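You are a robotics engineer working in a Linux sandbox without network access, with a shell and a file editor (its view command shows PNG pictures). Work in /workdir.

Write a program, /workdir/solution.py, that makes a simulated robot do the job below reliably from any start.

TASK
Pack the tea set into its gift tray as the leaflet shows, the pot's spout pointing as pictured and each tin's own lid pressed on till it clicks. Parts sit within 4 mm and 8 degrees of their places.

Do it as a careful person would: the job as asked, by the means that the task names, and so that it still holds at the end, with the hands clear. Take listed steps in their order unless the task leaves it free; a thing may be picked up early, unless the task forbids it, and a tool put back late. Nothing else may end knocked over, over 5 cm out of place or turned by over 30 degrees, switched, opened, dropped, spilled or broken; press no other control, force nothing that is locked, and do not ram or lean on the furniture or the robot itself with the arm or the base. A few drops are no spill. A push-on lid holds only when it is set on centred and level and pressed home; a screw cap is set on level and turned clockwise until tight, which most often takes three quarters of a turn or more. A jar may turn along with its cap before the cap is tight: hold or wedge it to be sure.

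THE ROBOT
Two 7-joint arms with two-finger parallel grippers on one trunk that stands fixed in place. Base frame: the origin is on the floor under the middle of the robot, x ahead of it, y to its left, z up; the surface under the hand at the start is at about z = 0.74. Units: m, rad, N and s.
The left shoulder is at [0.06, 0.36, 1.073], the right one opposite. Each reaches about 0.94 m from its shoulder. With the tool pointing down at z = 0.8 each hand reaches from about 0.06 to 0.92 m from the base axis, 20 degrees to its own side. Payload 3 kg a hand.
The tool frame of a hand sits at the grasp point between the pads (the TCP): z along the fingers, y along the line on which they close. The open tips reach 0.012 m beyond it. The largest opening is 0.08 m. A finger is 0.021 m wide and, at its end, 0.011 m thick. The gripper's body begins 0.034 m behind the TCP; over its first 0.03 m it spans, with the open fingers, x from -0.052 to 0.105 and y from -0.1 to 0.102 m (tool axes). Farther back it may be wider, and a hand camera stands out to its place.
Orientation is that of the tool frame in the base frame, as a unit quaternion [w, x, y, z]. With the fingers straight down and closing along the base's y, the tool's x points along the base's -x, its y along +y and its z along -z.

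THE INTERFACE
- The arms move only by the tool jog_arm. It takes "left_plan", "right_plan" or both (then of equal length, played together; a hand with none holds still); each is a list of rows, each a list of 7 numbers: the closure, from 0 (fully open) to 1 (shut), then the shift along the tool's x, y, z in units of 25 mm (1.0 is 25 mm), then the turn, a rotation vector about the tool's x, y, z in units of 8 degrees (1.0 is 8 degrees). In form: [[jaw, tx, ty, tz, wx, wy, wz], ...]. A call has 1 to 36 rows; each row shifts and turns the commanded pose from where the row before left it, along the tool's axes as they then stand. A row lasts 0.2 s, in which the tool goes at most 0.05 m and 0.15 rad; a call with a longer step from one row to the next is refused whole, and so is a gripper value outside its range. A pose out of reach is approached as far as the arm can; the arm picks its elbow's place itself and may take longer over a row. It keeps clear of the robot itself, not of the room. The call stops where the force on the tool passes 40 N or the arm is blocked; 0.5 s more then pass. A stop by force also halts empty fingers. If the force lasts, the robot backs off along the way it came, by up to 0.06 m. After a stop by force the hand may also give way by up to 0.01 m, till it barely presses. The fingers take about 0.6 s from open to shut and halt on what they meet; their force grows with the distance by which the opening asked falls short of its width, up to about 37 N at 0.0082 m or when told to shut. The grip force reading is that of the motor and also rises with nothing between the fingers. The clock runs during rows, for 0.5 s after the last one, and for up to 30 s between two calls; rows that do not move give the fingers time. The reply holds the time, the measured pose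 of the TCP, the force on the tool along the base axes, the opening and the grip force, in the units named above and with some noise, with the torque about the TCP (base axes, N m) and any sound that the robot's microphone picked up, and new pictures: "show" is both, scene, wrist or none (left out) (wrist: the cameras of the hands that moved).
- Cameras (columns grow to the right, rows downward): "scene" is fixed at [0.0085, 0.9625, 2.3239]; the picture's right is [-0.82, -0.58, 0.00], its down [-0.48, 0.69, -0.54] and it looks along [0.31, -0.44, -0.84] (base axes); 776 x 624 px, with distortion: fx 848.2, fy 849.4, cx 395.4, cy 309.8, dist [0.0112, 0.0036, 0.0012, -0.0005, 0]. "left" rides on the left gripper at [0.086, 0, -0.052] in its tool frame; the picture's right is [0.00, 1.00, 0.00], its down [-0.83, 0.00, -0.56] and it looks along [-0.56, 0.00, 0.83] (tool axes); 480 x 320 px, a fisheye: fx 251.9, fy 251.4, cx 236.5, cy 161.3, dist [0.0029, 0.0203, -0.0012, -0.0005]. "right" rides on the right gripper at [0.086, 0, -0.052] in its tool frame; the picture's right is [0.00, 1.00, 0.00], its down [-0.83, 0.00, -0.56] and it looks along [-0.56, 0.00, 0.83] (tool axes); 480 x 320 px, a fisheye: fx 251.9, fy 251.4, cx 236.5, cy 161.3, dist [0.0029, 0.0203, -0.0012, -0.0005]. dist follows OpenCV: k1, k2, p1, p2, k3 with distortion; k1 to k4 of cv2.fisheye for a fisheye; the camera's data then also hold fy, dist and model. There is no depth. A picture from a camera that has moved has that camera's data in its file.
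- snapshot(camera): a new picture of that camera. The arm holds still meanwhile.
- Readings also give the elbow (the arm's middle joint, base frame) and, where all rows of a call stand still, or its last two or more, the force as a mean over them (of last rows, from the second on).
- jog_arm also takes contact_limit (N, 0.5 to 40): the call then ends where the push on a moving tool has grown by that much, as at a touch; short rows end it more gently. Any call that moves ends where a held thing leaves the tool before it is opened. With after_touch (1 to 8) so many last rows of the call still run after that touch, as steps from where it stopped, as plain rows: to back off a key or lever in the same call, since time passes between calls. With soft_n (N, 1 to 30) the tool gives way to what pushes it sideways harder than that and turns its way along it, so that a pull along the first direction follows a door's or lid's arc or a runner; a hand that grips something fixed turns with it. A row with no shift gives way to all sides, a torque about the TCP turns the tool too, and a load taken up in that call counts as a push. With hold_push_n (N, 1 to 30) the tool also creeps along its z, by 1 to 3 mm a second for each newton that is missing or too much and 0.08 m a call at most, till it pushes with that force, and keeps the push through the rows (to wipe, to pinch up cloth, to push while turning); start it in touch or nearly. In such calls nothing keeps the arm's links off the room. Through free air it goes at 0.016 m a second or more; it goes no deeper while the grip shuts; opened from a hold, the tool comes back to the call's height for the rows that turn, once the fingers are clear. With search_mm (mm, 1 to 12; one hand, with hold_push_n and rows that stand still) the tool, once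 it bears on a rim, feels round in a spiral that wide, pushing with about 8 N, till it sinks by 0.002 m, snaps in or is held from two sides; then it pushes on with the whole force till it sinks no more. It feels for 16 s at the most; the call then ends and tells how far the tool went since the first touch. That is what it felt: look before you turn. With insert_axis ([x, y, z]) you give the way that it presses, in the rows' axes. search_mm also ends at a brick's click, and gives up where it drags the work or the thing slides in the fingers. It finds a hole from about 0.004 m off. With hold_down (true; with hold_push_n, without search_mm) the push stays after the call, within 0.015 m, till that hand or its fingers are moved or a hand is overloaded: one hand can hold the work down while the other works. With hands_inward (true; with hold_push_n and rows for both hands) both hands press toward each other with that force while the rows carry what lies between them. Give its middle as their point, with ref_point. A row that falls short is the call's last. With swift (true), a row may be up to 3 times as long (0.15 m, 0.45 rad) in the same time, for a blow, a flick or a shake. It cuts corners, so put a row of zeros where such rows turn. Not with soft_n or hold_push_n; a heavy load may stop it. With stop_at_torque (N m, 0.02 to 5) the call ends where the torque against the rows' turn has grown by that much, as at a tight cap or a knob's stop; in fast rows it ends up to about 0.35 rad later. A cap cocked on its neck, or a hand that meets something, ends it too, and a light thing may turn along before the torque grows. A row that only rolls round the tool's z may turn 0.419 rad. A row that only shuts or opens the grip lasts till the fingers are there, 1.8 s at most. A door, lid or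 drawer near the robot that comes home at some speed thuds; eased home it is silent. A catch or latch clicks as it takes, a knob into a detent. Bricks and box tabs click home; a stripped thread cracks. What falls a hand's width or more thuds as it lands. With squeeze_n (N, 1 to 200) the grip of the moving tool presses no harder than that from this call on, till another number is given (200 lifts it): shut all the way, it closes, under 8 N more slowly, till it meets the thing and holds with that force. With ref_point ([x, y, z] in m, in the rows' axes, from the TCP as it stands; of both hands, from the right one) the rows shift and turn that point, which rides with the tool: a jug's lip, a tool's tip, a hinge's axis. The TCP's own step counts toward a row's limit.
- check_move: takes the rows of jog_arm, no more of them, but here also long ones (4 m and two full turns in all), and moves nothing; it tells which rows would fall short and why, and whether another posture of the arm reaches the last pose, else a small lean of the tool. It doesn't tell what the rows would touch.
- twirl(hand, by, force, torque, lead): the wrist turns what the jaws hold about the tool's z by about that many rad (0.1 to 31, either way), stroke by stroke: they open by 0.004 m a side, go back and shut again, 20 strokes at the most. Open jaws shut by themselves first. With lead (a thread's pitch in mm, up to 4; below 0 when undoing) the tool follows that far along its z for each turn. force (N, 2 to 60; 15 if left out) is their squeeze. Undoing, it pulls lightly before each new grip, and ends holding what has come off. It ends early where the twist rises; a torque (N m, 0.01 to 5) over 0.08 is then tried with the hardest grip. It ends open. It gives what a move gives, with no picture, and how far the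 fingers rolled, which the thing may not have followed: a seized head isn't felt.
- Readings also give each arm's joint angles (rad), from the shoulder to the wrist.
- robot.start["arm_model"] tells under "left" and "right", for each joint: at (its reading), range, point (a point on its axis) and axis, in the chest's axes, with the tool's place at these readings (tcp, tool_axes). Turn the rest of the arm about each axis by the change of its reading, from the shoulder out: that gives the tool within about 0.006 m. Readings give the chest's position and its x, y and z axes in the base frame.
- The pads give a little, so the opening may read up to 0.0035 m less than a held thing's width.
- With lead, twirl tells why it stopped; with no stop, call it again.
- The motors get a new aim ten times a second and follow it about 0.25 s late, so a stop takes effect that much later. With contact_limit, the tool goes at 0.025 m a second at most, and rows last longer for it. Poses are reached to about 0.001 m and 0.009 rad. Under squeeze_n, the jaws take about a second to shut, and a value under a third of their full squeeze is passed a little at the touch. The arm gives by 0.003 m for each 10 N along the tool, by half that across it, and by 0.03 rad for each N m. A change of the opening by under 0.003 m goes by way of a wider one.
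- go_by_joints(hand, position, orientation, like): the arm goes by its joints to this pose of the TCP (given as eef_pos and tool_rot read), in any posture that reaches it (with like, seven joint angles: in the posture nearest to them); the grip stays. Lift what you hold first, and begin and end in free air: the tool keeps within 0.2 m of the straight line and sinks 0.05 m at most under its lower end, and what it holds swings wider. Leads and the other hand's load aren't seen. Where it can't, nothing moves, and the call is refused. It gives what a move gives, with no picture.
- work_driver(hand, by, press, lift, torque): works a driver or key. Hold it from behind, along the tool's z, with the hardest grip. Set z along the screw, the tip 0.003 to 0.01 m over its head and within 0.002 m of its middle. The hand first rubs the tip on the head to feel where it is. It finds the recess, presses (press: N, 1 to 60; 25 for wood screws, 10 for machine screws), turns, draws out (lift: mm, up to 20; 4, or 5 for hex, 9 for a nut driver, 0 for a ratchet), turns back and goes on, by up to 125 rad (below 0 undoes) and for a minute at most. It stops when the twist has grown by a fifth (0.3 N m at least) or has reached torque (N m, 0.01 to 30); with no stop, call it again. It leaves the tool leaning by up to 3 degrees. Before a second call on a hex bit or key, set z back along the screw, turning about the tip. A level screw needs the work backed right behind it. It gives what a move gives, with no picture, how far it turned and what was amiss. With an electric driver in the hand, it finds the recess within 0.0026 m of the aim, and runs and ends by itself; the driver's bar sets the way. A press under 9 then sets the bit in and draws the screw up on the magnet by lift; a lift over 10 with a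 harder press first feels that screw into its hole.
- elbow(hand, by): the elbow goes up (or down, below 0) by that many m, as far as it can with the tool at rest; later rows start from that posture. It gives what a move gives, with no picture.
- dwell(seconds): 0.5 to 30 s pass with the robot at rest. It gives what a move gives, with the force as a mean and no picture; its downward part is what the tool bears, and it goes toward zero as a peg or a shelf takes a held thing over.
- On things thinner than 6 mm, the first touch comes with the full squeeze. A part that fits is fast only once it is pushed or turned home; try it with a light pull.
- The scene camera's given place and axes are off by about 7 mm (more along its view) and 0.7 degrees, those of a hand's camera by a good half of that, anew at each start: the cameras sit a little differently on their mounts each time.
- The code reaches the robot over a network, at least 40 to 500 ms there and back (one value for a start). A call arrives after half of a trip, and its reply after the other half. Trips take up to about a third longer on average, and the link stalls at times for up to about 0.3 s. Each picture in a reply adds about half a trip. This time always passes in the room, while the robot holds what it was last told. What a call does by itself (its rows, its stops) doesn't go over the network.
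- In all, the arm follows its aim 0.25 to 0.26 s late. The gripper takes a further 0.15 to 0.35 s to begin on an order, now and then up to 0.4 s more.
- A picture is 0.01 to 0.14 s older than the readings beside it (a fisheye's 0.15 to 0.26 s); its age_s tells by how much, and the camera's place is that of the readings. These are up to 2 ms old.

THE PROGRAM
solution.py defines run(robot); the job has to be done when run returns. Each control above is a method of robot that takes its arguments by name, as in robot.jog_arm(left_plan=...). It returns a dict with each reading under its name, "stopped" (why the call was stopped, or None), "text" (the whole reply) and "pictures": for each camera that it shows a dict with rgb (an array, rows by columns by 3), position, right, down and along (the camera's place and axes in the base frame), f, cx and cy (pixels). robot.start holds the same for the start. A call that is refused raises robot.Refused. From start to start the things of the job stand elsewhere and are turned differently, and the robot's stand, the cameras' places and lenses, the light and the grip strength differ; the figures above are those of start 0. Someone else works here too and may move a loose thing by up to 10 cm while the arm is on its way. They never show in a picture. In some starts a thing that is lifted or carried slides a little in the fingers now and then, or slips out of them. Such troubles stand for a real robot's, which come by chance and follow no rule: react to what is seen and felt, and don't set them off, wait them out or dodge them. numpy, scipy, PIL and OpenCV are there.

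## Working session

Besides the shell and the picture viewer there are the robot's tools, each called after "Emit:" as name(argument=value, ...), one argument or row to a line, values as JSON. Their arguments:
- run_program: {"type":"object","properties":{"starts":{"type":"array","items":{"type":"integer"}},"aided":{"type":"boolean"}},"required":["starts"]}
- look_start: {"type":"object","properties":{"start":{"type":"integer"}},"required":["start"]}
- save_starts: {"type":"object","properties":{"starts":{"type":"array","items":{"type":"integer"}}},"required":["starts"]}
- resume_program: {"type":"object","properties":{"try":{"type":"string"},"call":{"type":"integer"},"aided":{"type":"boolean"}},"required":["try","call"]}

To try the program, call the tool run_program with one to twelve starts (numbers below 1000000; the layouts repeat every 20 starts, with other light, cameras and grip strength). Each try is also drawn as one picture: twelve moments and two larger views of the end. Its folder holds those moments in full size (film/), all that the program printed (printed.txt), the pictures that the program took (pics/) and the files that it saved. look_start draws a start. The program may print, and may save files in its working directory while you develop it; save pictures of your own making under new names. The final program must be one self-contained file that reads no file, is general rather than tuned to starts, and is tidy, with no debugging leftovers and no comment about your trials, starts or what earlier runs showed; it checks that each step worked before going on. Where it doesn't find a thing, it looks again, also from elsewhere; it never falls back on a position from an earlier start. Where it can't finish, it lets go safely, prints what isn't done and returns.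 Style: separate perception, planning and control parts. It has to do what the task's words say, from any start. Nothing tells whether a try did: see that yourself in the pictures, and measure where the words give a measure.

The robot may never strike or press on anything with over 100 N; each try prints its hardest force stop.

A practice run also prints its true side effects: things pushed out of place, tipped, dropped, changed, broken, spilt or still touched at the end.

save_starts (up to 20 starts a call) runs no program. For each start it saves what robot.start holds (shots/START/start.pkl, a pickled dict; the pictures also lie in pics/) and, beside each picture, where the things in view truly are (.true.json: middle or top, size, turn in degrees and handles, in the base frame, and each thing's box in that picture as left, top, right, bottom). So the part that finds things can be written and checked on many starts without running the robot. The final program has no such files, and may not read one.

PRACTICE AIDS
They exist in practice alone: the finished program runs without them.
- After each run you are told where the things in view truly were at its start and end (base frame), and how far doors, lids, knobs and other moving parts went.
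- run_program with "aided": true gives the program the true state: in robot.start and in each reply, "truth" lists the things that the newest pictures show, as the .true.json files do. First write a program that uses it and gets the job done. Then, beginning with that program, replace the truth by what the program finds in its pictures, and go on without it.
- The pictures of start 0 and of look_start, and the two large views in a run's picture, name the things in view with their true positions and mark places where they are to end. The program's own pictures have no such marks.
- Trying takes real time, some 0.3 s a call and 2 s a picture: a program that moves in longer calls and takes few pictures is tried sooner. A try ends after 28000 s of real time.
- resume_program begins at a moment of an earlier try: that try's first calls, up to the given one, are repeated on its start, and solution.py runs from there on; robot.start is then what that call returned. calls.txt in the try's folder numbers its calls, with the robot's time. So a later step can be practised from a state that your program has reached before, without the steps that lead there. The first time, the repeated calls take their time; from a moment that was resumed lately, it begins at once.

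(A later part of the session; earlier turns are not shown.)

Emit:
run_program(
  starts=[710,711,712,713,714,715,716,717,718,719],
  aided=false,
)

```text
start 710: the program ran to its end; ended at 1178 s after 658 calls; force stops 0; side effects: none; picture: runs/023_start710/film.png
truly, at the start (base frame, m): green tasting cup middle [0.566, 0.48, 0.769], turned 4.0 degrees; white tasting cup middle [0.489, 0.557, 0.769], turned 147.0 degrees; blue tasting cup middle [0.644, 0.47, 0.769], turned 2.0 degrees; blue tasting cup middle [0.717, 0.589, 0.769], turned 169.0 degrees; white tasting cup middle [0.48, 0.451, 0.769], turned -137.0 degrees; green tasting cup middle [0.628, 0.603, 0.769], turned -67.0 degrees; small clay pot middle [0.496, -0.055, 0.774], turned -1.0 degrees; small clay pot lid middle [0.62, -0.176, 0.764], turned -44.0 degrees; cream sharing jug middle [0.73, 0.5, 0.778], turned -104.0 degrees; small red tin middle [0.788, -0.204, 0.767], turned 58.0 degrees; small green tin middle [0.758, 0.015, 0.774], turned 88.0 degrees; small black tin middle [0.545, -0.246, 0.759], turned 0.0 degrees; bamboo leaf scoop middle [0.71, 0.205, 0.759], turned -90.0 degrees; clay tortoise middle [0.749, 0.342, 0.768], turned 100.0 degrees; red tin lid middle [0.685, -0.212, 0.755], turned 43.0 degrees; green tin lid middle [0.703, -0.067, 0.759], turned -74.0 degrees
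truly, at the end (base frame, m): green tasting cup middle [0.475, 0.35, 0.776], turned 4.0 degrees; white tasting cup middle [0.475, 0.119, 0.776], turned 147.0 degrees; blue tasting cup middle [0.474, 0.234, 0.776], turned 3.0 degrees; blue tasting cup middle [0.474, 0.177, 0.776], turned 169.0 degrees; white tasting cup middle [0.475, 0.292, 0.776], turned -137.0 degrees; green tasting cup middle [0.474, 0.06, 0.776], turned -67.0 degrees; small clay pot middle [0.602, 0.32, 0.781], turned -91.0 degrees; small clay pot lid middle [0.6, 0.32, 0.808], turned -45.0 degrees; cream sharing jug middle [0.61, 0.227, 0.785], turned -88.0 degrees; small red tin middle [0.61, 0.164, 0.781], turned 90.0 degrees; small green tin middle [0.609, 0.113, 0.781], turned 91.0 degrees; small black tin middle [0.61, 0.059, 0.781], turned 90.0 degrees; bamboo leaf scoop middle [0.539, 0.106, 0.772], turned -90.0 degrees; clay tortoise middle [0.537, 0.217, 0.775], turned -90.0 degrees; red tin lid middle [0.61, 0.164, 0.802], turned -117.0 degrees; green tin lid middle [0.609, 0.113, 0.802], turned -74.0 degrees
Setback: the part has left the fingers
Setback: the scoop may no longer be where it was
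Setback: things have been moved
The tea set is packed.

start 711: the program ran to its end; ended at 1078 s after 563 calls; force stops 0; side effects: none; picture: runs/023_start711/film.png
truly, at the start (base frame, m): green tasting cup middle [0.544, 0.446, 0.769], turned -101.0 degrees; white tasting cup middle [0.397, 0.407, 0.769], turned 7.0 degrees; blue tasting cup middle [0.385, 0.54, 0.769], turned 131.0 degrees; blue tasting cup middle [0.317, 0.448, 0.769], turned -148.0 degrees; white tasting cup middle [0.291, 0.552, 0.769], turned 129.0 degrees; green tasting cup middle [0.462, 0.543, 0.769], turned 3.0 degrees; small clay pot middle [0.315, -0.135, 0.774], turned -65.0 degrees; small clay pot lid middle [0.56, 0.076, 0.764], turned 176.0 degrees; cream sharing jug middle [0.55, 0.544, 0.778], turned 6.0 degrees; small red tin middle [0.553, -0.051, 0.774], turned -55.0 degrees; small green tin middle [0.583, -0.131, 0.774], turned -5.0 degrees; small black tin middle [0.452, -0.087, 0.774], turned 60.0 degrees; bamboo leaf scoop middle [0.59, 0.218, 0.759], turned -84.0 degrees; clay tortoise middle [0.635, 0.463, 0.762], turned 127.0 degrees; red tin lid middle [0.628, -0.195, 0.754], turned 110.0 degrees; green tin lid middle [0.359, -0.263, 0.755], turned 4.0 degrees
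truly, at the end (base frame, m): green tasting cup middle [0.325, 0.3, 0.776], turned -102.0 degrees; white tasting cup middle [0.326, 0.241, 0.776], turned -43.0 degrees; blue tasting cup middle [0.325, 0.126, 0.776], turned 130.0 degrees; blue tasting cup middle [0.325, 0.184, 0.776], turned 132.0 degrees; white tasting cup middle [0.325, 0.067, 0.776], turned 40.0 degrees; green tasting cup middle [0.325, 0.01, 0.776], turned 4.0 degrees; small clay pot middle [0.45, 0.271, 0.781], turned -89.0 degrees; small clay pot lid middle [0.451, 0.27, 0.808], turned 177.0 degrees; cream sharing jug middle [0.459, 0.176, 0.785], turned -90.0 degrees; small red tin middle [0.46, 0.114, 0.781], turned -88.0 degrees; small green tin middle [0.46, 0.061, 0.781], turned -91.0 degrees; small black tin middle [0.46, 0.01, 0.781], turned 88.0 degrees; bamboo leaf scoop middle [0.39, 0.056, 0.772], turned -90.0 degrees; clay tortoise middle [0.388, 0.167, 0.775], turned -90.0 degrees; red tin lid middle [0.46, 0.114, 0.802], turned 136.0 degrees; green tin lid middle [0.46, 0.061, 0.802], turned 26.0 degrees
The tea set is packed.

start 712: the program ran to its end; ended at 1293 s after 689 calls; force stops 0; side effects: none; picture: runs/023_start712/film.png
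truly, at the start (base frame, m): green tasting cup middle [0.385, 0.373, 0.769], turned -62.0 degrees; white tasting cup middle [0.27, 0.425, 0.769], turned 141.0 degrees; blue tasting cup middle [0.467, 0.336, 0.769], turned -106.0 degrees; blue tasting cup middle [0.64, 0.474, 0.757], turned 128.0 degrees; white tasting cup middle [0.556, 0.368, 0.769], turned 27.0 degrees; green tasting cup middle [0.421, 0.453, 0.769], turned 150.0 degrees; small clay pot middle [0.304, -0.222, 0.774], turned 168.0 degrees; small clay pot lid middle [0.573, 0.001, 0.764], turned -112.0 degrees; cream sharing jug middle [0.549, 0.507, 0.778], turned 144.0 degrees; small red tin middle [0.613, -0.061, 0.774], turned 98.0 degrees; small green tin middle [0.443, -0.127, 0.774], turned -7.0 degrees; small black tin middle [0.656, -0.351, 0.759], turned 96.0 degrees; bamboo leaf scoop middle [0.56, 0.105, 0.759], turned -90.0 degrees; clay tortoise middle [0.603, 0.289, 0.768], turned 85.0 degrees; red tin lid middle [0.432, -0.212, 0.759], turned -88.0 degrees; green tin lid middle [0.494, -0.222, 0.759], turned 143.0 degrees
truly, at the end (base frame, m): green tasting cup middle [0.325, 0.25, 0.776], turned -88.0 degrees; white tasting cup middle [0.325, 0.019, 0.776], turned 31.0 degrees; blue tasting cup middle [0.325, 0.133, 0.776], turned -106.0 degrees; blue tasting cup middle [0.325, 0.076, 0.776], turned 127.0 degrees; white tasting cup middle [0.325, 0.191, 0.776], turned 27.0 degrees; green tasting cup middle [0.325, -0.04, 0.776], turned 151.0 degrees; small clay pot middle [0.451, 0.219, 0.781], turned -89.0 degrees; small clay pot lid middle [0.452, 0.219, 0.808], turned -113.0 degrees; cream sharing jug middle [0.46, 0.127, 0.785], turned -95.0 degrees; small red tin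 middle [0.46, 0.064, 0.781], turned 88.0 degrees; small green tin middle [0.46, 0.011, 0.781], turned -90.0 degrees; small black tin middle [0.46, -0.042, 0.781], turned -83.0 degrees; bamboo leaf scoop middle [0.39, 0.007, 0.772], turned -90.0 degrees; clay tortoise middle [0.389, 0.117, 0.775], turned -90.0 degrees; red tin lid middle [0.46, 0.064, 0.802], turned -88.0 degrees; green tin lid middle [0.46, 0.011, 0.802], turned 145.0 degrees
Setback: things have been moved
Setback: the part has left the fingers
The tea set is packed.

start 713: the program ran to its end; ended at 1127 s after 706 calls; force stops 0; side effects: none; picture: runs/023_start713/film.png
truly, at the start (base frame, m): green tasting cup middle [0.447, 0.441, 0.769], turned 22.0 degrees; white tasting cup middle [0.358, 0.601, 0.769], turned -4.0 degrees; blue tasting cup middle [0.708, 0.568, 0.757], turned -113.0 degrees; blue tasting cup middle [0.525, 0.572, 0.769], turned -21.0 degrees; white tasting cup middle [0.431, 0.587, 0.769], turned -62.0 degrees; green tasting cup middle [0.599, 0.493, 0.769], turned 76.0 degrees; small clay pot middle [0.446, -0.034, 0.774], turned -178.0 degrees; small clay pot lid middle [0.686, 0.23, 0.754], turned 92.0 degrees; cream sharing jug middle [0.614, 0.605, 0.778], turned -75.0 degrees; small red tin middle [0.599, 0.09, 0.774], turned 177.0 degrees; small green tin middle [0.698, -0.191, 0.759], turned -165.0 degrees; small black tin middle [0.64, -0.196, 0.774], turned -165.0 degrees; bamboo leaf scoop middle [0.595, 0.233, 0.759], turned 92.0 degrees; clay tortoise middle [0.61, 0.385, 0.768], turned -76.0 degrees; red tin lid middle [0.509, -0.166, 0.759], turned -134.0 degrees; green tin lid middle [0.416, -0.213, 0.755], turned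 -143.0 degrees
truly, at the end (base frame, m): white tasting cup middle [0.376, 0.292, 0.776], turned -4.0 degrees; blue tasting cup middle [0.375, 0.176, 0.776], turned -113.0 degrees; blue tasting cup middle [0.375, 0.234, 0.776], turned -22.0 degrees; white tasting cup middle [0.375, 0.118, 0.776], turned -61.0 degrees; green tasting cup middle [0.375, 0.35, 0.776], turned 76.0 degrees; small clay pot middle [0.502, 0.32, 0.781], turned -90.0 degrees; small clay pot lid middle [0.503, 0.32, 0.808], turned 93.0 degrees; cream sharing jug middle [0.51, 0.227, 0.785], turned -88.0 degrees; small red tin middle [0.51, 0.163, 0.781], turned 91.0 degrees; small green tin middle [0.509, 0.111, 0.781], turned 91.0 degrees; bamboo leaf scoop middle [0.44, 0.107, 0.772], turned 90.0 degrees; clay tortoise middle [0.438, 0.217, 0.775], turned -90.0 degrees; red tin lid middle [0.51, 0.163, 0.802], turned -135.0 degrees; green tin lid middle [0.509, 0.111, 0.802], turned -159.0 degrees
Setback: things have been moved
The tea set is packed.

start 714: the program ran to its end; ended at 1067 s after 606 calls; force stops 0; side effects: none; picture: runs/023_start714/film.png
truly, at the start (base frame, m): green tasting cup middle [0.408, 0.406, 0.769], turned -175.0 degrees; white tasting cup middle [0.763, 0.386, 0.758], turned 151.0 degrees; blue tasting cup middle [0.593, 0.367, 0.769], turned 171.0 degrees; blue tasting cup middle [0.501, 0.347, 0.769], turned 82.0 degrees; white tasting cup middle [0.409, 0.298, 0.769], turned 35.0 degrees; green tasting cup middle [0.674, 0.348, 0.769], turned 22.0 degrees; small clay pot middle [0.415, -0.235, 0.774], turned -65.0 degrees; small clay pot lid middle [0.468, -0.369, 0.757], turned 146.0 degrees; cream sharing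 jug middle [0.738, 0.436, 0.766], turned -89.0 degrees; small red tin middle [0.573, -0.262, 0.774], turned -94.0 degrees; small green tin middle [0.685, -0.264, 0.774], turned -111.0 degrees; small black tin middle [0.396, -0.334, 0.774], turned 132.0 degrees; bamboo leaf scoop middle [0.66, 0.055, 0.759], turned -90.0 degrees; clay tortoise middle [0.699, 0.194, 0.768], turned -74.0 degrees; red tin lid middle [0.574, -0.197, 0.759], turned -105.0 degrees; green tin lid middle [0.599, -0.364, 0.755], turned 141.0 degrees
truly, at the end (base frame, m): green tasting cup middle [0.426, -0.09, 0.776], turned -175.0 degrees; white tasting cup middle [0.425, -0.033, 0.776], turned 139.0 degrees; blue tasting cup middle [0.426, 0.084, 0.776], turned 171.0 degrees; blue tasting cup middle [0.425, 0.026, 0.776], turned 82.0 degrees; white tasting cup middle [0.426, 0.142, 0.776], turned 39.0 degrees; green tasting cup middle [0.426, 0.2, 0.776], turned 21.0 degrees; small clay pot middle [0.55, 0.171, 0.781], turned -90.0 degrees; small clay pot lid middle [0.55, 0.171, 0.808], turned 101.0 degrees; cream sharing jug middle [0.559, 0.076, 0.785], turned -93.0 degrees; small red tin middle [0.56, 0.014, 0.781], turned -92.0 degrees; small green tin middle [0.56, -0.04, 0.781], turned -89.0 degrees; small black tin middle [0.56, -0.09, 0.781], turned 87.0 degrees; bamboo leaf scoop middle [0.49, -0.044, 0.772], turned -90.0 degrees; clay tortoise middle [0.488, 0.067, 0.775], turned -90.0 degrees; red tin lid middle [0.56, 0.014, 0.802], turned -105.0 degrees; green tin lid middle [0.56, -0.04, 0.802], turned 156.0 degrees
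Setback: the part has left the fingers
The tea set is packed.

start 715: the program ran to its end; ended at 1041 s after 594 calls; force stops 0; side effects: none; picture: runs/023_start715/film.png
truly, at the start (base frame, m): green tasting cup middle [0.717, 0.424, 0.769], turned -139.0 degrees; white tasting cup middle [0.437, 0.407, 0.769], turned 40.0 degrees; blue tasting cup middle [0.629, 0.333, 0.769], turned -90.0 degrees; blue tasting cup middle [0.587, 0.451, 0.769], turned -49.0 degrees; white tasting cup middle [0.435, 0.32, 0.769], turned -145.0 degrees; green tasting cup middle [0.539, 0.339, 0.769], turned 43.0 degrees; small clay pot middle [0.426, -0.319, 0.774], turned 113.0 degrees; small clay pot lid middle [0.513, -0.214, 0.764], turned -108.0 degrees; cream sharing jug middle [0.707, 0.192, 0.778], turned -178.0 degrees; small red tin middle [0.533, -0.35, 0.774], turned -99.0 degrees; small green tin middle [0.884, -0.418, 0.759], turned -41.0 degrees; small black tin middle [0.61, -0.173, 0.774], turned 23.0 degrees; bamboo leaf scoop middle [0.749, 0.039, 0.759], turned -89.0 degrees; clay tortoise middle [0.706, 0.296, 0.768], turned -149.0 degrees; red tin lid middle [0.446, -0.186, 0.759], turned 2.0 degrees; green tin lid middle [0.594, -0.386, 0.747], turned -163.0 degrees
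truly, at the end (base frame, m): green tasting cup middle [0.474, -0.089, 0.776], turned -139.0 degrees; white tasting cup middle [0.475, 0.142, 0.776], turned 40.0 degrees; blue tasting cup middle [0.475, 0.084, 0.776], turned -90.0 degrees; blue tasting cup middle [0.475, 0.026, 0.776], turned -49.0 degrees; white tasting cup middle [0.474, -0.031, 0.776], turned -145.0 degrees; green tasting cup middle [0.475, 0.2, 0.776], turned 38.0 degrees; small clay pot middle [0.601, 0.169, 0.781], turned -90.0 degrees; small clay pot lid middle [0.6, 0.169, 0.808], turned -108.0 degrees; cream sharing jug middle [0.609, 0.077, 0.785], turned -89.0 degrees; small red tin middle [0.61, 0.012, 0.781], turned -89.0 degrees; small green tin middle [0.61, -0.039, 0.781], turned -88.0 degrees; small black tin middle [0.609, -0.09, 0.781], turned 91.0 degrees; bamboo leaf scoop middle [0.54, -0.043, 0.772], turned -90.0 degrees; clay tortoise middle [0.538, 0.067, 0.775], turned -90.0 degrees; red tin lid middle [0.61, 0.012, 0.802], turned 2.0 degrees; green tin lid middle [0.61, -0.039, 0.802], turned -163.0 degrees
Setback: the scoop may no longer be where it was
Setback: the part has left the fingers
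The tea set is packed.

start 716: the program ran to its end; ended at 1158 s after 639 calls; force stops 0; side effects: none; picture: runs/023_start716/film.png
truly, at the start (base frame, m): green tasting cup middle [0.576, 0.271, 0.769], turned 12.0 degrees; white tasting cup middle [0.389, 0.456, 0.769], turned 149.0 degrees; blue tasting cup middle [0.283, 0.347, 0.769], turned 123.0 degrees; blue tasting cup middle [0.645, 0.409, 0.757], turned 61.0 degrees; white tasting cup middle [0.412, 0.346, 0.769], turned -34.0 degrees; green tasting cup middle [0.464, 0.443, 0.769], turned -1.0 degrees; small clay pot middle [0.516, -0.374, 0.767], turned 11.0 degrees; small clay pot lid middle [0.587, -0.082, 0.764], turned -71.0 degrees; cream sharing jug middle [0.612, 0.189, 0.778], turned 179.0 degrees; small red tin middle [0.369, -0.266, 0.774], turned 143.0 degrees; small green tin middle [0.669, -0.336, 0.759], turned -99.0 degrees; small black tin middle [0.345, -0.187, 0.774], turned 66.0 degrees; bamboo leaf scoop middle [0.564, 0.025, 0.759], turned 95.0 degrees; clay tortoise middle [0.545, 0.139, 0.768], turned 153.0 degrees; red tin lid middle [0.591, -0.144, 0.759], turned -74.0 degrees; green tin lid middle [0.268, -0.189, 0.759], turned 173.0 degrees
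truly, at the end (base frame, m): green tasting cup middle [0.325, 0.201, 0.776], turned 11.0 degrees; white tasting cup middle [0.326, -0.033, 0.776], turned 148.0 degrees; blue tasting cup middle [0.326, 0.085, 0.776], turned 54.0 degrees; blue tasting cup middle [0.325, 0.026, 0.776], turned 81.0 degrees; white tasting cup middle [0.326, 0.142, 0.776], turned -34.0 degrees; small clay pot middle [0.45, 0.171, 0.781], turned -91.0 degrees; small clay pot lid middle [0.45, 0.17, 0.808], turned -71.0 degrees; cream sharing jug middle [0.461, 0.078, 0.785], turned -89.0 degrees; small red tin middle [0.458, 0.012, 0.781], turned 88.0 degrees; small green tin middle [0.458, -0.039, 0.781], turned 89.0 degrees; small black tin middle [0.459, -0.09, 0.781], turned 91.0 degrees; bamboo leaf scoop middle [0.391, -0.044, 0.772], turned 90.0 degrees; clay tortoise middle [0.388, 0.067, 0.775], turned -90.0 degrees; red tin lid middle [0.458, 0.012, 0.802], turned -73.0 degrees; green tin lid middle [0.458, -0.039, 0.802], turned -137.0 degrees; black tin lid middle [0.459, -0.09, 0.802], turned -104.0 degrees
The tea set is packed.

start 717: the program ran to its end; ended at 1161 s after 616 calls; force stops 0; side effects: none; picture: runs/023_start717/film.png
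truly, at the start (base frame, m): green tasting cup middle [0.497, 0.533, 0.769], turned -90.0 degrees; white tasting cup middle [0.391, 0.621, 0.769], turned -68.0 degrees; blue tasting cup middle [0.615, 0.49, 0.769], turned 70.0 degrees; blue tasting cup middle [0.508, 0.617, 0.769], turned -116.0 degrees; white tasting cup middle [0.405, 0.507, 0.769], turned -144.0 degrees; green tasting cup middle [0.579, 0.615, 0.769], turned -90.0 degrees; small clay pot middle [0.391, -0.102, 0.774], turned -60.0 degrees; small clay pot lid middle [0.622, -0.171, 0.755], turned -9.0 degrees; cream sharing jug middle [0.637, 0.587, 0.778], turned -91.0 degrees; small red tin middle [0.685, -0.198, 0.759], turned -2.0 degrees; small green tin middle [0.495, -0.011, 0.774], turned -179.0 degrees; small black tin middle [0.425, 0.019, 0.774], turned -11.0 degrees; bamboo leaf scoop middle [0.656, 0.291, 0.759], turned 65.0 degrees; clay tortoise middle [0.664, 0.654, 0.768], turned 0.0 degrees; red tin lid middle [0.49, -0.144, 0.759], turned -95.0 degrees; green tin lid middle [0.708, -0.096, 0.759], turned -107.0 degrees
truly, at the end (base frame, m): green tasting cup middle [0.424, 0.401, 0.776], turned -89.0 degrees; white tasting cup middle [0.425, 0.168, 0.776], turned -68.0 degrees; blue tasting cup middle [0.426, 0.283, 0.776], turned 70.0 degrees; blue tasting cup middle [0.426, 0.225, 0.776], turned -130.0 degrees; white tasting cup middle [0.425, 0.342, 0.776], turned -144.0 degrees; green tasting cup middle [0.425, 0.11, 0.776], turned -90.0 degrees; small clay pot middle [0.55, 0.369, 0.781], turned -90.0 degrees; small clay pot lid middle [0.551, 0.368, 0.808], turned -9.0 degrees; cream sharing jug middle [0.56, 0.276, 0.785], turned -88.0 degrees; small red tin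 middle [0.559, 0.212, 0.781], turned -88.0 degrees; small green tin middle [0.559, 0.16, 0.781], turned -92.0 degrees; small black tin middle [0.56, 0.109, 0.781], turned -89.0 degrees; bamboo leaf scoop middle [0.49, 0.156, 0.772], turned 90.0 degrees; clay tortoise middle [0.488, 0.268, 0.775], turned -90.0 degrees; red tin lid middle [0.559, 0.212, 0.802], turned -95.0 degrees; green tin lid middle [0.559, 0.16, 0.802], turned -107.0 degrees
Setback: the cup 4 (blue) may no longer be where it was
Setback: things have been moved
The tea set is packed.

start 718: the program ran to its end; ended at 1194 s after 635 calls; force stops 1, the hardest at 40 N; side effects: none; picture: runs/023_start718/film.png
truly, at the start (base frame, m): green tasting cup middle [0.587, 0.499, 0.769], turned 129.0 degrees; white tasting cup middle [0.305, 0.555, 0.769], turned -134.0 degrees; blue tasting cup middle [0.455, 0.468, 0.769], turned 158.0 degrees; blue tasting cup middle [0.599, 0.409, 0.769], turned 93.0 degrees; white tasting cup middle [0.315, 0.483, 0.769], turned -90.0 degrees; green tasting cup middle [0.658, 0.572, 0.757], turned -11.0 degrees; small clay pot middle [0.354, -0.061, 0.774], turned -15.0 degrees; small clay pot lid middle [0.611, -0.028, 0.764], turned 76.0 degrees; cream sharing jug middle [0.523, 0.567, 0.778], turned 180.0 degrees; small red tin middle [0.49, -0.069, 0.774], turned -64.0 degrees; small green tin middle [0.579, 0.106, 0.774], turned -81.0 degrees; small black tin middle [0.582, 0.036, 0.774], turned 177.0 degrees; bamboo leaf scoop middle [0.571, 0.231, 0.759], turned -96.0 degrees; clay tortoise middle [0.631, 0.215, 0.762], turned -2.0 degrees; red tin lid middle [0.298, -0.166, 0.759], turned 156.0 degrees; green tin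 lid middle [0.477, -0.2, 0.759], turned -6.0 degrees
truly, at the end (base frame, m): green tasting cup middle [0.325, 0.35, 0.776], turned 129.0 degrees; white tasting cup middle [0.325, 0.118, 0.776], turned 146.0 degrees; blue tasting cup middle [0.325, 0.233, 0.776], turned 127.0 degrees; blue tasting cup middle [0.325, 0.177, 0.776], turned 93.0 degrees; white tasting cup middle [0.325, 0.293, 0.776], turned 160.0 degrees; green tasting cup middle [0.325, 0.06, 0.776], turned -11.0 degrees; small clay pot middle [0.451, 0.32, 0.781], turned -89.0 degrees; small clay pot lid middle [0.451, 0.319, 0.808], turned 76.0 degrees; cream sharing jug middle [0.459, 0.228, 0.785], turned -93.0 degrees; small red tin middle [0.459, 0.164, 0.781], turned -89.0 degrees; small green tin middle [0.459, 0.112, 0.781], turned -89.0 degrees; small black tin middle [0.459, 0.058, 0.781], turned 89.0 degrees; bamboo leaf scoop middle [0.39, 0.107, 0.772], turned -90.0 degrees; clay tortoise middle [0.389, 0.217, 0.775], turned -90.0 degrees; red tin lid middle [0.459, 0.164, 0.802], turned 156.0 degrees; green tin lid middle [0.459, 0.112, 0.802], turned -6.0 degrees
Setback: stopped in row 10 (right hand): the force on the tool passed its limit at 40 N (the readings are from after the stop)
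The tea set is packed.

start 719: the program ran to its end; ended at 1132 s after 704 calls; force stops 0; side effects: none; picture: runs/023_start719/film.png
truly, at the start (base frame, m): green tasting cup middle [0.571, 0.515, 0.769], turned -44.0 degrees; white tasting cup middle [0.376, 0.639, 0.769], turned -54.0 degrees; blue tasting cup middle [0.681, 0.537, 0.769], turned 162.0 degrees; blue tasting cup middle [0.489, 0.644, 0.769], turned -156.0 degrees; white tasting cup middle [0.384, 0.506, 0.769], turned -54.0 degrees; green tasting cup middle [0.625, 0.636, 0.769], turned 66.0 degrees; small clay pot middle [0.387, -0.098, 0.774], turned 35.0 degrees; small clay pot lid middle [0.653, -0.104, 0.764], turned -68.0 degrees; cream sharing jug middle [0.701, 0.613, 0.778], turned -144.0 degrees; small red tin middle [0.757, -0.116, 0.759], turned -65.0 degrees; small green tin middle [0.685, -0.211, 0.759], turned -7.0 degrees; small black tin middle [0.628, -0.022, 0.774], turned -135.0 degrees; bamboo leaf scoop middle [0.686, 0.235, 0.759], turned 81.0 degrees; clay tortoise middle [0.645, 0.339, 0.768], turned 24.0 degrees; red tin lid middle [0.421, -0.012, 0.759], turned 81.0 degrees; green tin lid middle [0.48, -0.077, 0.759], turned -167.0 degrees
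truly, at the end (base frame, m): green tasting cup middle [0.424, 0.399, 0.776], turned -44.0 degrees; white tasting cup middle [0.426, 0.167, 0.776], turned -54.0 degrees; blue tasting cup middle [0.425, 0.285, 0.776], turned 162.0 degrees; blue tasting cup middle [0.425, 0.227, 0.776], turned -156.0 degrees; white tasting cup middle [0.425, 0.342, 0.776], turned -55.0 degrees; green tasting cup middle [0.425, 0.11, 0.776], turned 65.0 degrees; small clay pot middle [0.549, 0.37, 0.781], turned -89.0 degrees; small clay pot lid middle [0.549, 0.37, 0.808], turned -68.0 degrees; cream sharing jug middle [0.56, 0.278, 0.785], turned -94.0 degrees; small red tin middle [0.56, 0.214, 0.781], turned -89.0 degrees; small green tin middle [0.559, 0.162, 0.781], turned -91.0 degrees; small black tin middle [0.56, 0.109, 0.781], turned -89.0 degrees; bamboo leaf scoop middle [0.49, 0.156, 0.772], turned 90.0 degrees; clay tortoise middle [0.487, 0.267, 0.775], turned -90.0 degrees; red tin lid middle [0.56, 0.214, 0.802], turned 81.0 degrees; green tin lid middle [0.559, 0.162, 0.802], turned -167.0 degrees
Setback: the red tin is turned otherwise than it seemed
The tea set is packed.
```

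```bash
cd /workdir && python endview.py 023 0 5 && cp v/a.png v/e1.png && python endview.py 023 5 10 && cp v/a.png v/e2.png; cat endview.py; cat ul.py
```

```text
"""last close views of the tray (the program's own check) of each run, side by side"""
import sys,glob,os,cv2,numpy as np
rows=[]
for d in sorted(glob.glob('runs/%s*'%sys.argv[1]))[int(sys.argv[2]):int(sys.argv[3])]:
    F=sorted(glob.glob(d+'/pics/*.png'),key=lambda f:int(os.path.basename(f).split('_')[0]))
    ims=[cv2.imread(f) for f in (F[-6],F[-3])]
    s=cv2.imread(sorted(glob.glob(d+'/film/*.png'))[-1]); ims.append(cv2.resize(s,(int(320*s.shape[1]/s.shape[0]),320)))
    im=np.hstack(ims); cv2.putText(im,d[-3:],(4,18),0,.7,(0,255,255),2); rows.append(im)
w=max(r.shape[1] for r in rows); cv2.imwrite('v/a.png',np.vstack([np.pad(r,((0,0),(0,w-r.shape[1]),(0,0))) for r in rows]))
"""loader for runs of the plain program (pictures only)"""
from rl import *
import json
class URun:
    def __init__(s,name):
        s.name=name; s.files=[f for f in sorted(glob.glob(f'/workdir/runs/{name}/pics/*.json'),key=lambda f:int(os.path.basename(f).split('_')[0])) if 'true' not in f and int(os.path.basename(f).split('_')[0])>0]
        s.hands=[f.split('_')[-1][:-5] for f in s.files]; s.calls=[int(os.path.basename(f).split('_')[0]) for f in s.files]
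        ref=Run('019_start634'); s.start=ref.L['start']; s.cams={h:Camera(ref.cams[h].mount) for h in HANDS}; s._v={}
        f=f'/workdir/cache/u_{name}.pkl'
        if not os.path.exists(f):
            nl=s.hands.index('right'); out={}
            V=[s.view(i) for i in range(2)]; tray=spot_tray(V,range(0,360,3)); tray,_=fit_tray(V,tray,(10,6,4,3))
            for h,a in (('left',2),('right',nl)):
                V=[s.view(i) for i in range(a,a+4)]; tray,share=fit_tray(V,tray,(14,10,7,5,3,2,2,1.5),calibrate=True); s.cams[h].grey=board_grey(V,tray)
                fit_tray([s.view(i) for i in range(a,a+10) if s.hands[i]==h],tray,(5,3,2,2,1.5),calibrate=True); out[h]=s.cams[h].error,s.cams[h].grey
            pickle.dump((out,tray),open(f,'wb')); s._v={}
        out,s.tray=pickle.load(open(f,'rb'))
        for h in HANDS: s.cams[h].error,s.cams[h].grey=out[h]
    def view(s,i,width=OPENING):
        if i not in s._v:
            if len(s._v)>40: s._v.clear()
            pic=json.load(open(s.files[i])); pic['rgb']=cv2.imread(s.files[i][:-4]+'png')[...,::-1]; v=View(pic,s.cams[s.hands[i]],width); v.id=i; v.hand=s.hands[i]; s._v[i]=v
        return s._v[i]
    def aim(s,i,z=.76):
        p=json.load(open(s.files[i])); a,o=np.array(p['along']),np.array(p['position']); t=(z-o[2])/a[2]; return (o+t*a)[:2],t
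```

View /workdir/v/e1.png

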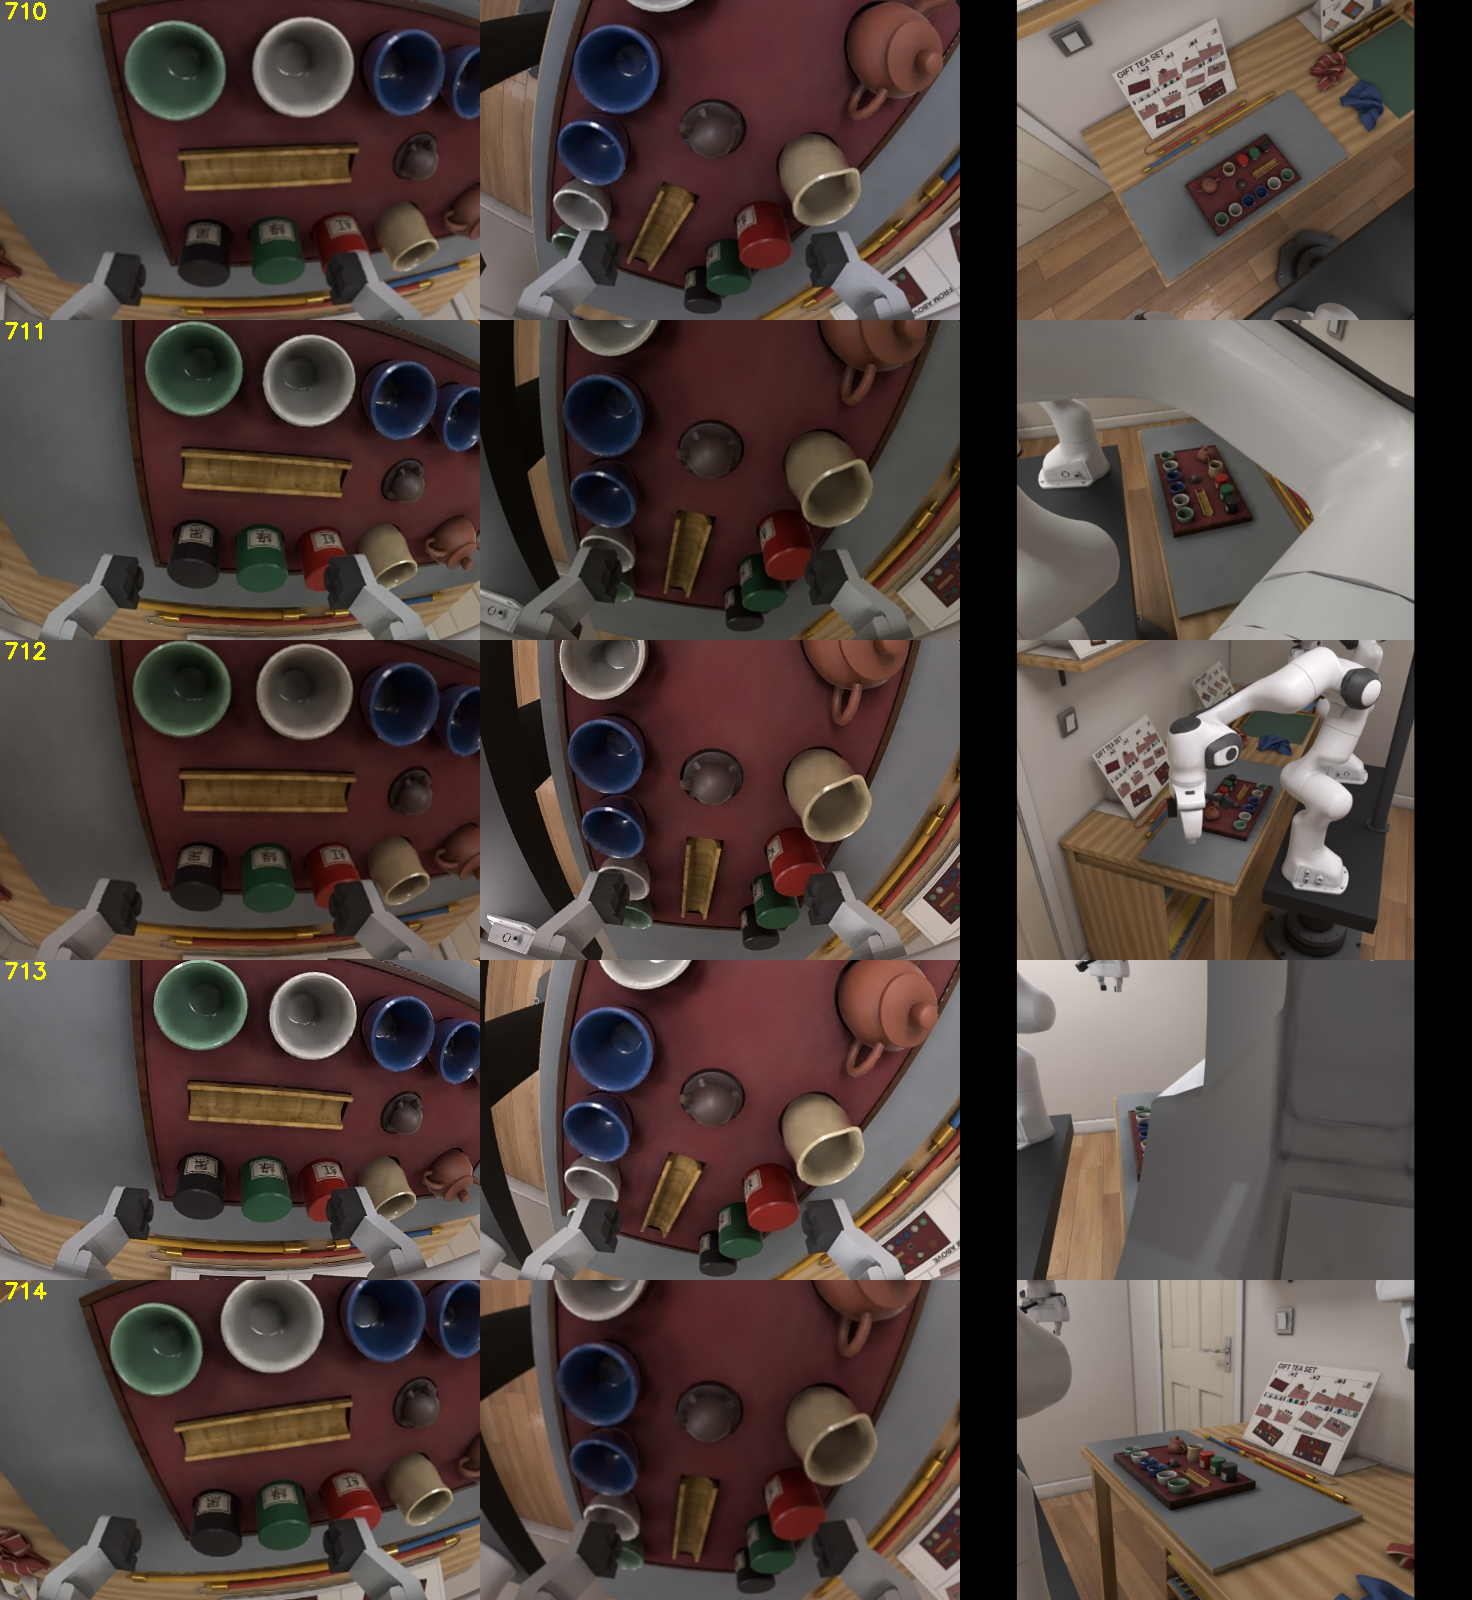

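View /workdir/v/e2.png

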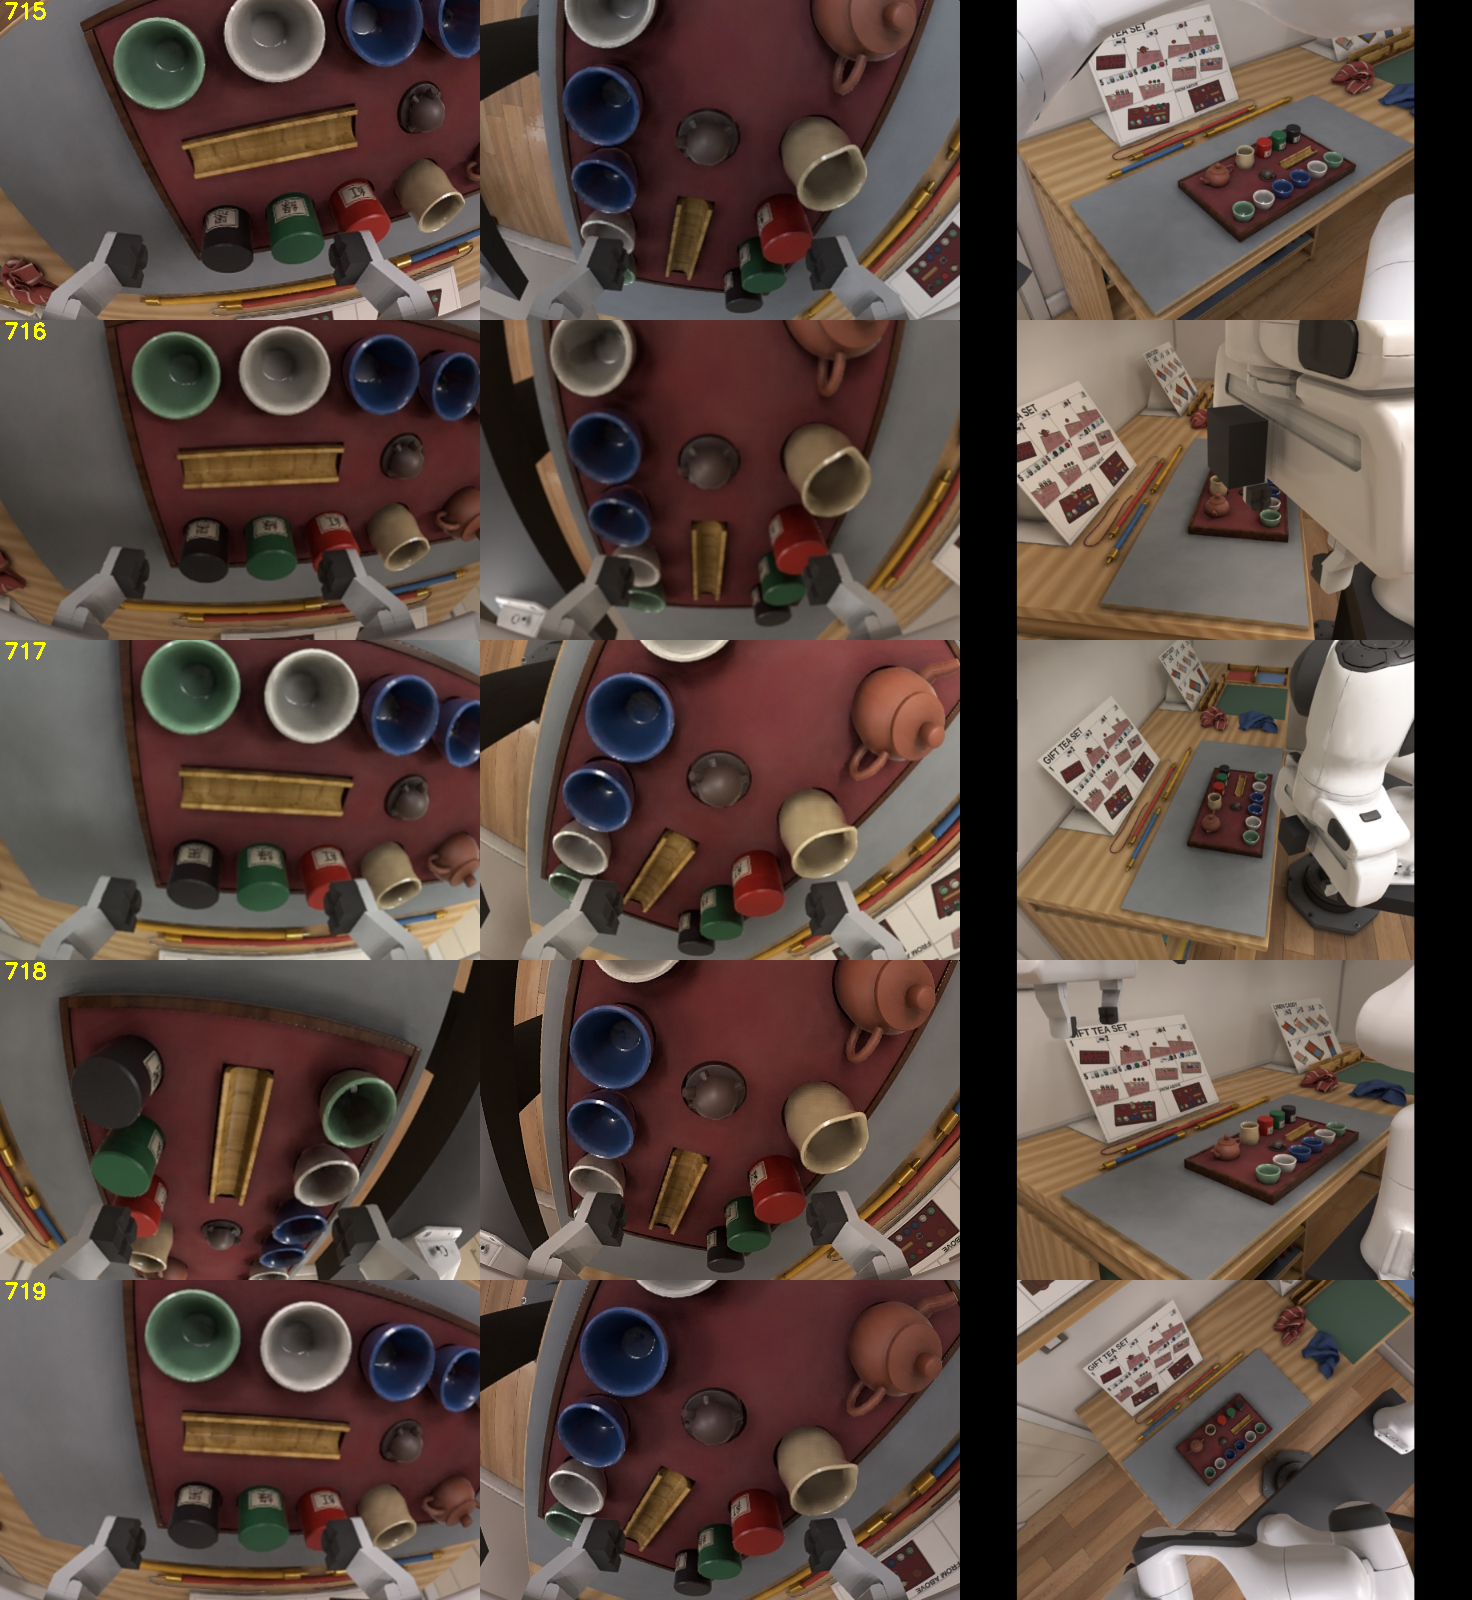

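```bash
cd /workdir && ls runs/023_start718; head -5 runs/023_start718/calls.txt | cut -c1-300; grep -n -i "limit at\|stopped" runs/023_start718/calls.txt | cut -c1-300 | head -30; cat runs/023_start718/printed.txt
```

```text
calls.txt
film
film.png
pics
printed.txt
solution.py
1 3.9 s jog_arm
2 4.2 s check_move
3 6.0 s jog_arm
4 6.3 s snapshot
5 6.7 s check_move
Setback: stopped in row 10 (right hand): the force on the tool passed its limit at 40 N (the readings are from after the stop)
The tea set is packed.
```

```bash
cd /workdir && cat src/70_arm.py
```

```text
# ======================================================================================
# Control: the arms
# ======================================================================================

class Setback(Exception):
    """A step that did not go as planned; the job goes on from a fresh look."""


class Slipped(Setback):
    pass


class Bumped(Setback):
    pass


class OutOfReach(Setback):
    pass


class TrayMoved(Setback):
    pass


class Arm:
    """Moves one hand along poses and keeps its latest readings."""

    SHIFT_UNIT, TURN_UNIT, MOST_ROWS = 0.025, np.radians(8), 36
    FAST, LADEN, CAREFUL, GUARDED, SLOW, CREEP = 0.045, 0.03, 0.012, 0.005, 0.003, 0.0012  # metres per row

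    def __init__(self, robot, hand):
        self.robot, self.hand = robot, hand
        self.readings = dict(robot.start)
        self.heard = ""
        self.knocks = 0  # moves that the robot broke off because the arm ran into something
        self.jaw = 0.0
        self.bias = np.eye(4)  # from the tool's pose as read to its pose as the latest picture has it
        self.body = Kinematics(robot.start, hand)
        self.camera = Camera(inverse(self.pose) @ given_pose(robot.start["pictures"][hand]))

    def reading(self, name):
        return self.readings[f"{self.hand}_{name}"]

    def _call(self, control, **arguments):
        try:
            reply = control(**arguments)
        except self.robot.Refused as refusal:
            raise OutOfReach(str(refusal)) from refusal
        self.readings.update(reply)
        self.heard += str(reply.get("heard", ""))
        return reply

    @property
    def pose_as_read(self):
        w, x, y, z = self.reading("tool_rot")
        return pose_of(Rotation.from_quat([x, y, z, w]).as_matrix(), self.reading("eef_pos"))

    @property
    def pose(self):
        return self.pose_as_read @ self.bias

    @property
    def width(self):
        return self.reading("grip_width")

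    def heard_click(self):
        return "snap" in self.heard or "click" in self.heard

    def _rows(self, path, stride, start=None, swivel=0.13):
        rows, here = [], self.pose if start is None else start
        for goal in path:
            rotation, shift = here[:3, :3], goal[:3, 3] - here[:3, 3]
            spin = Rotation.from_matrix(rotation.T @ goal[:3, :3]).as_rotvec()
            count = int(np.ceil(max(np.linalg.norm(shift) / stride, np.linalg.norm(spin) / swivel) - 1e-6))
            for _ in range(count):
                rows.append([self.jaw, *rotation.T @ shift / count / self.SHIFT_UNIT, *spin / count / self.TURN_UNIT])
                rotation = rotation @ Rotation.from_rotvec(spin / count).as_matrix()
            here = goal
        return [[float(value) for value in row] for row in rows]

    def _still(self, count):
        return [[float(self.jaw), 0.0, 0.0, 0.0, 0.0, 0.0, 0.0]] * count

    def _play(self, rows, **options):
        """Runs the rows. Returns whether they ended at a touch, and raises a Setback on any other stop."""
        for first in range(0, len(rows), self.MOST_ROWS):
            plan = {f"{self.hand}_plan": rows[first:first + self.MOST_ROWS]}
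            reason = self._call(self.robot.jog_arm, **plan, **options)["stopped"]
            if reason is None:
                continue
            if "as much as was asked" in reason:
                return True
            if "left the tool" in reason:
                raise Slipped("the part has left the fingers")
            self.knocks += 1
            raise Bumped(reason.split(";")[0])
        return False

    def can_follow(self, path):
        rows = self._rows(path, stride=1.0, swivel=1.0) + self._still(1)
        try:
            text = self.robot.check_move(**{f"{self.hand}_plan": rows})["text"]
        except self.robot.Refused:
            return False
        return "fall short" not in text

    def follow(self, *legs, settle=2):
        """Moves along legs, each a list of poses with its stride, pausing between them so as to cut no corner."""
        rows, here = [], self.pose
        for path, stride in legs:
            leg, here = self._rows(path, stride, here), path[-1]
            rows += self._still(1 if rows and leg else 0) + leg
        self._play(rows + self._still(settle))
        miss = inverse(here) @ self.pose
        if np.linalg.norm(miss[:3, 3]) > 0.012 or Rotation.from_matrix(miss[:3, :3]).magnitude() > 0.08:
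            raise OutOfReach(f"the {self.hand} hand fell short of its aim")

    def settle(self, rows=1):
        self._play(self._still(rows))

    def adjust(self, goal, tolerance=0.8 * MM):
        """Brings the hand to a pose close by, taking up the play of its joints."""
        for _ in range(3):
            miss = inverse(goal) @ self.pose
            if np.linalg.norm(miss[:3, 3]) < tolerance and Rotation.from_matrix(miss[:3, :3]).magnitude() < 0.015:
                return
            self.follow(([goal], self.CAREFUL), settle=1)

    def feel(self, goal, stride=CREEP, force=3.0):
        """Moves slowly towards a pose; tells whether it touched something on the way."""
        return self._play(self._rows([goal], stride), contact_limit=force)

    def open_to(self, width, wait=False):
        self.jaw = float(np.clip(1 - width / OPENING, 0, 1))
        if wait:
            self._play(self._still(3))

    def grip(self, force):
        self.jaw = 1.0
        self._play(self._still(3), squeeze_n=force)

    def push(self, force):
        """Presses along the fingers with that force."""
        self._play(self._still(10), hold_push_n=force)

    def rise(self, by, stride=CAREFUL):
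        self.follow(([shifted(self.pose, by * UP)], stride))

    def elbow_sway(self):
        """How far the elbow stands beside the upright plane through the shoulder and the wrist."""
        wrist = apply(self.pose, np.array([0, 0, -0.21])) - self.body.shoulder
        return abs(unit(np.cross(UP, wrist)) @ (self.reading("elbow") - self.body.shoulder))

    def raise_elbow(self):
        self._call(self.robot.elbow, hand=self.hand, by=0.3)

    def twisted(self):
        """Whether the upper arm has turned over, as it may when it passes through the upright."""
        return abs(self.reading("joint angles")[2]) > 1.3

    def untwist(self):
        """Goes by the joints to the resting pose, in the plain posture."""
        rest = self.body.rest
        x, y, z, w = Rotation.from_matrix(rest[:3, :3]).as_quat().tolist()
        self._call(self.robot.go_by_joints, hand=self.hand, position=rest[:3, 3].tolist(), orientation=[w, x, y, z],
                   like=self.body.plain_posture(rest[None])[0].tolist())

    def look(self):
        reply = self._call(self.robot.snapshot, camera=self.hand)
        view = View(reply["pictures"][self.hand], self.camera, self.width)
        self.bias = inverse(self.pose_as_read) @ view.tool
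        return view


def poses_of(legs):
    return [pose for path, _ in legs for pose in path]


class Rig:
    """Both arms: one works over the table while the other waits at the side."""

    def __init__(self, robot):
        self.arms = {hand: Arm(robot, hand) for hand in HANDS}
        self.out = set(HANDS)
        self.arm = self.arms["left"]
        self.scene = None

    def use(self, hand):
        for other in self.out - {hand}:
            self.park(other)
        self.arm, self.out = self.arms[hand], {hand}
        return self.arm

    def park(self, hand, move=None):
        """Takes a hand to its resting pose at the side, and the arm to its plain posture."""
        arm = self.arm = self.arms[hand]
        try:
            arm.follow(*self.route(arm.body.rest, move), settle=0)
        except OutOfReach:
            if arm.pose[2, 3] < arm.body.rest[2, 3] - 0.08:
                raise
            arm.untwist()
        if arm.twisted():
            arm.untwist()

    def terrain(self, but=()):
        return Terrain(self.scene, self.scene.known(but))

    def route(self, goal, move=None, start=None):
        """The legs of a free way to a pose, for the empty hand or for one that carries out a move."""
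        arm = self.arm
        start = arm.pose if start is None else start
        if self.scene is None:
            return [(arm.body.glide(start, goal), arm.FAST)]
        load = apply(move.held, move.part.shape.cloud[:300]) if move else None
        up, across, down = self.terrain([move.part] if move else []).route(arm.body, start, goal, arm.width, load)
        return [(up, arm.CAREFUL), (across, arm.LADEN if move else arm.FAST), (down, arm.CAREFUL)]

    def way_to(self, goal, move=None, onward=()):
        """A route that the arm is known to be able to follow, and to follow on from through some further poses."""
        arm = self.arm
        if arm.elbow_sway() > 0.1:
            arm.raise_elbow()
        for last_try in (not arm.twisted(), True):
            legs = self.route(goal, move)
            if arm.can_follow([*poses_of(legs), *onward]):
                return legs
            if last_try:
                raise OutOfReach(f"the {arm.hand} hand has no way to {goal[:3, 3].round(2)}")
            self.park(arm.hand, move)

    def approach(self, goal, move=None, onward=()):
        """Travels to a pose close above things, feeling its way on the last stretch down."""
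        self.arm.follow(*self.way_to(goal, move, onward)[:-1], settle=0)
        if self.arm.pose[2, 3] > goal[2, 3] + 3 * MM and self.arm.feel(goal, self.arm.GUARDED, force=5):
            raise Bumped("the hand met something on its way down")
        self.arm.settle()

    def look_at(self, point, distance, heading, pitch):
        """A view of a point, with the hand as much higher or as much more aslant as it needs; None if out of reach."""
        arm, mount = self.arm, self.arm.camera.mount
        rotation = attitude(heading, pitch)
        pose = pose_of(rotation, point - rotation @ (mount[:3, 3] + distance * mount[:3, 2]))
        sideways = radial(arm.body.bearing(point) + 90)
        poses = np.array([nudged(pose, np.r_[0, 0, 0, np.radians(lean) * sideways], point)
                          for lean in (0, 10, -10, 20, -20, 30, -30, 40)])
        if self.scene:
            poses[:, 2, 3] += np.maximum(self.terrain().rise(poses, OPENING), 0)
        if arm.jaw < 1:
            arm.open_to(OPENING)
        for pose in poses[arm.body.solve(poses) > 0.08][:2]:
            with suppress(OutOfReach):
                arm.follow(*self.way_to(pose))
                return arm.look()
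        return None
```

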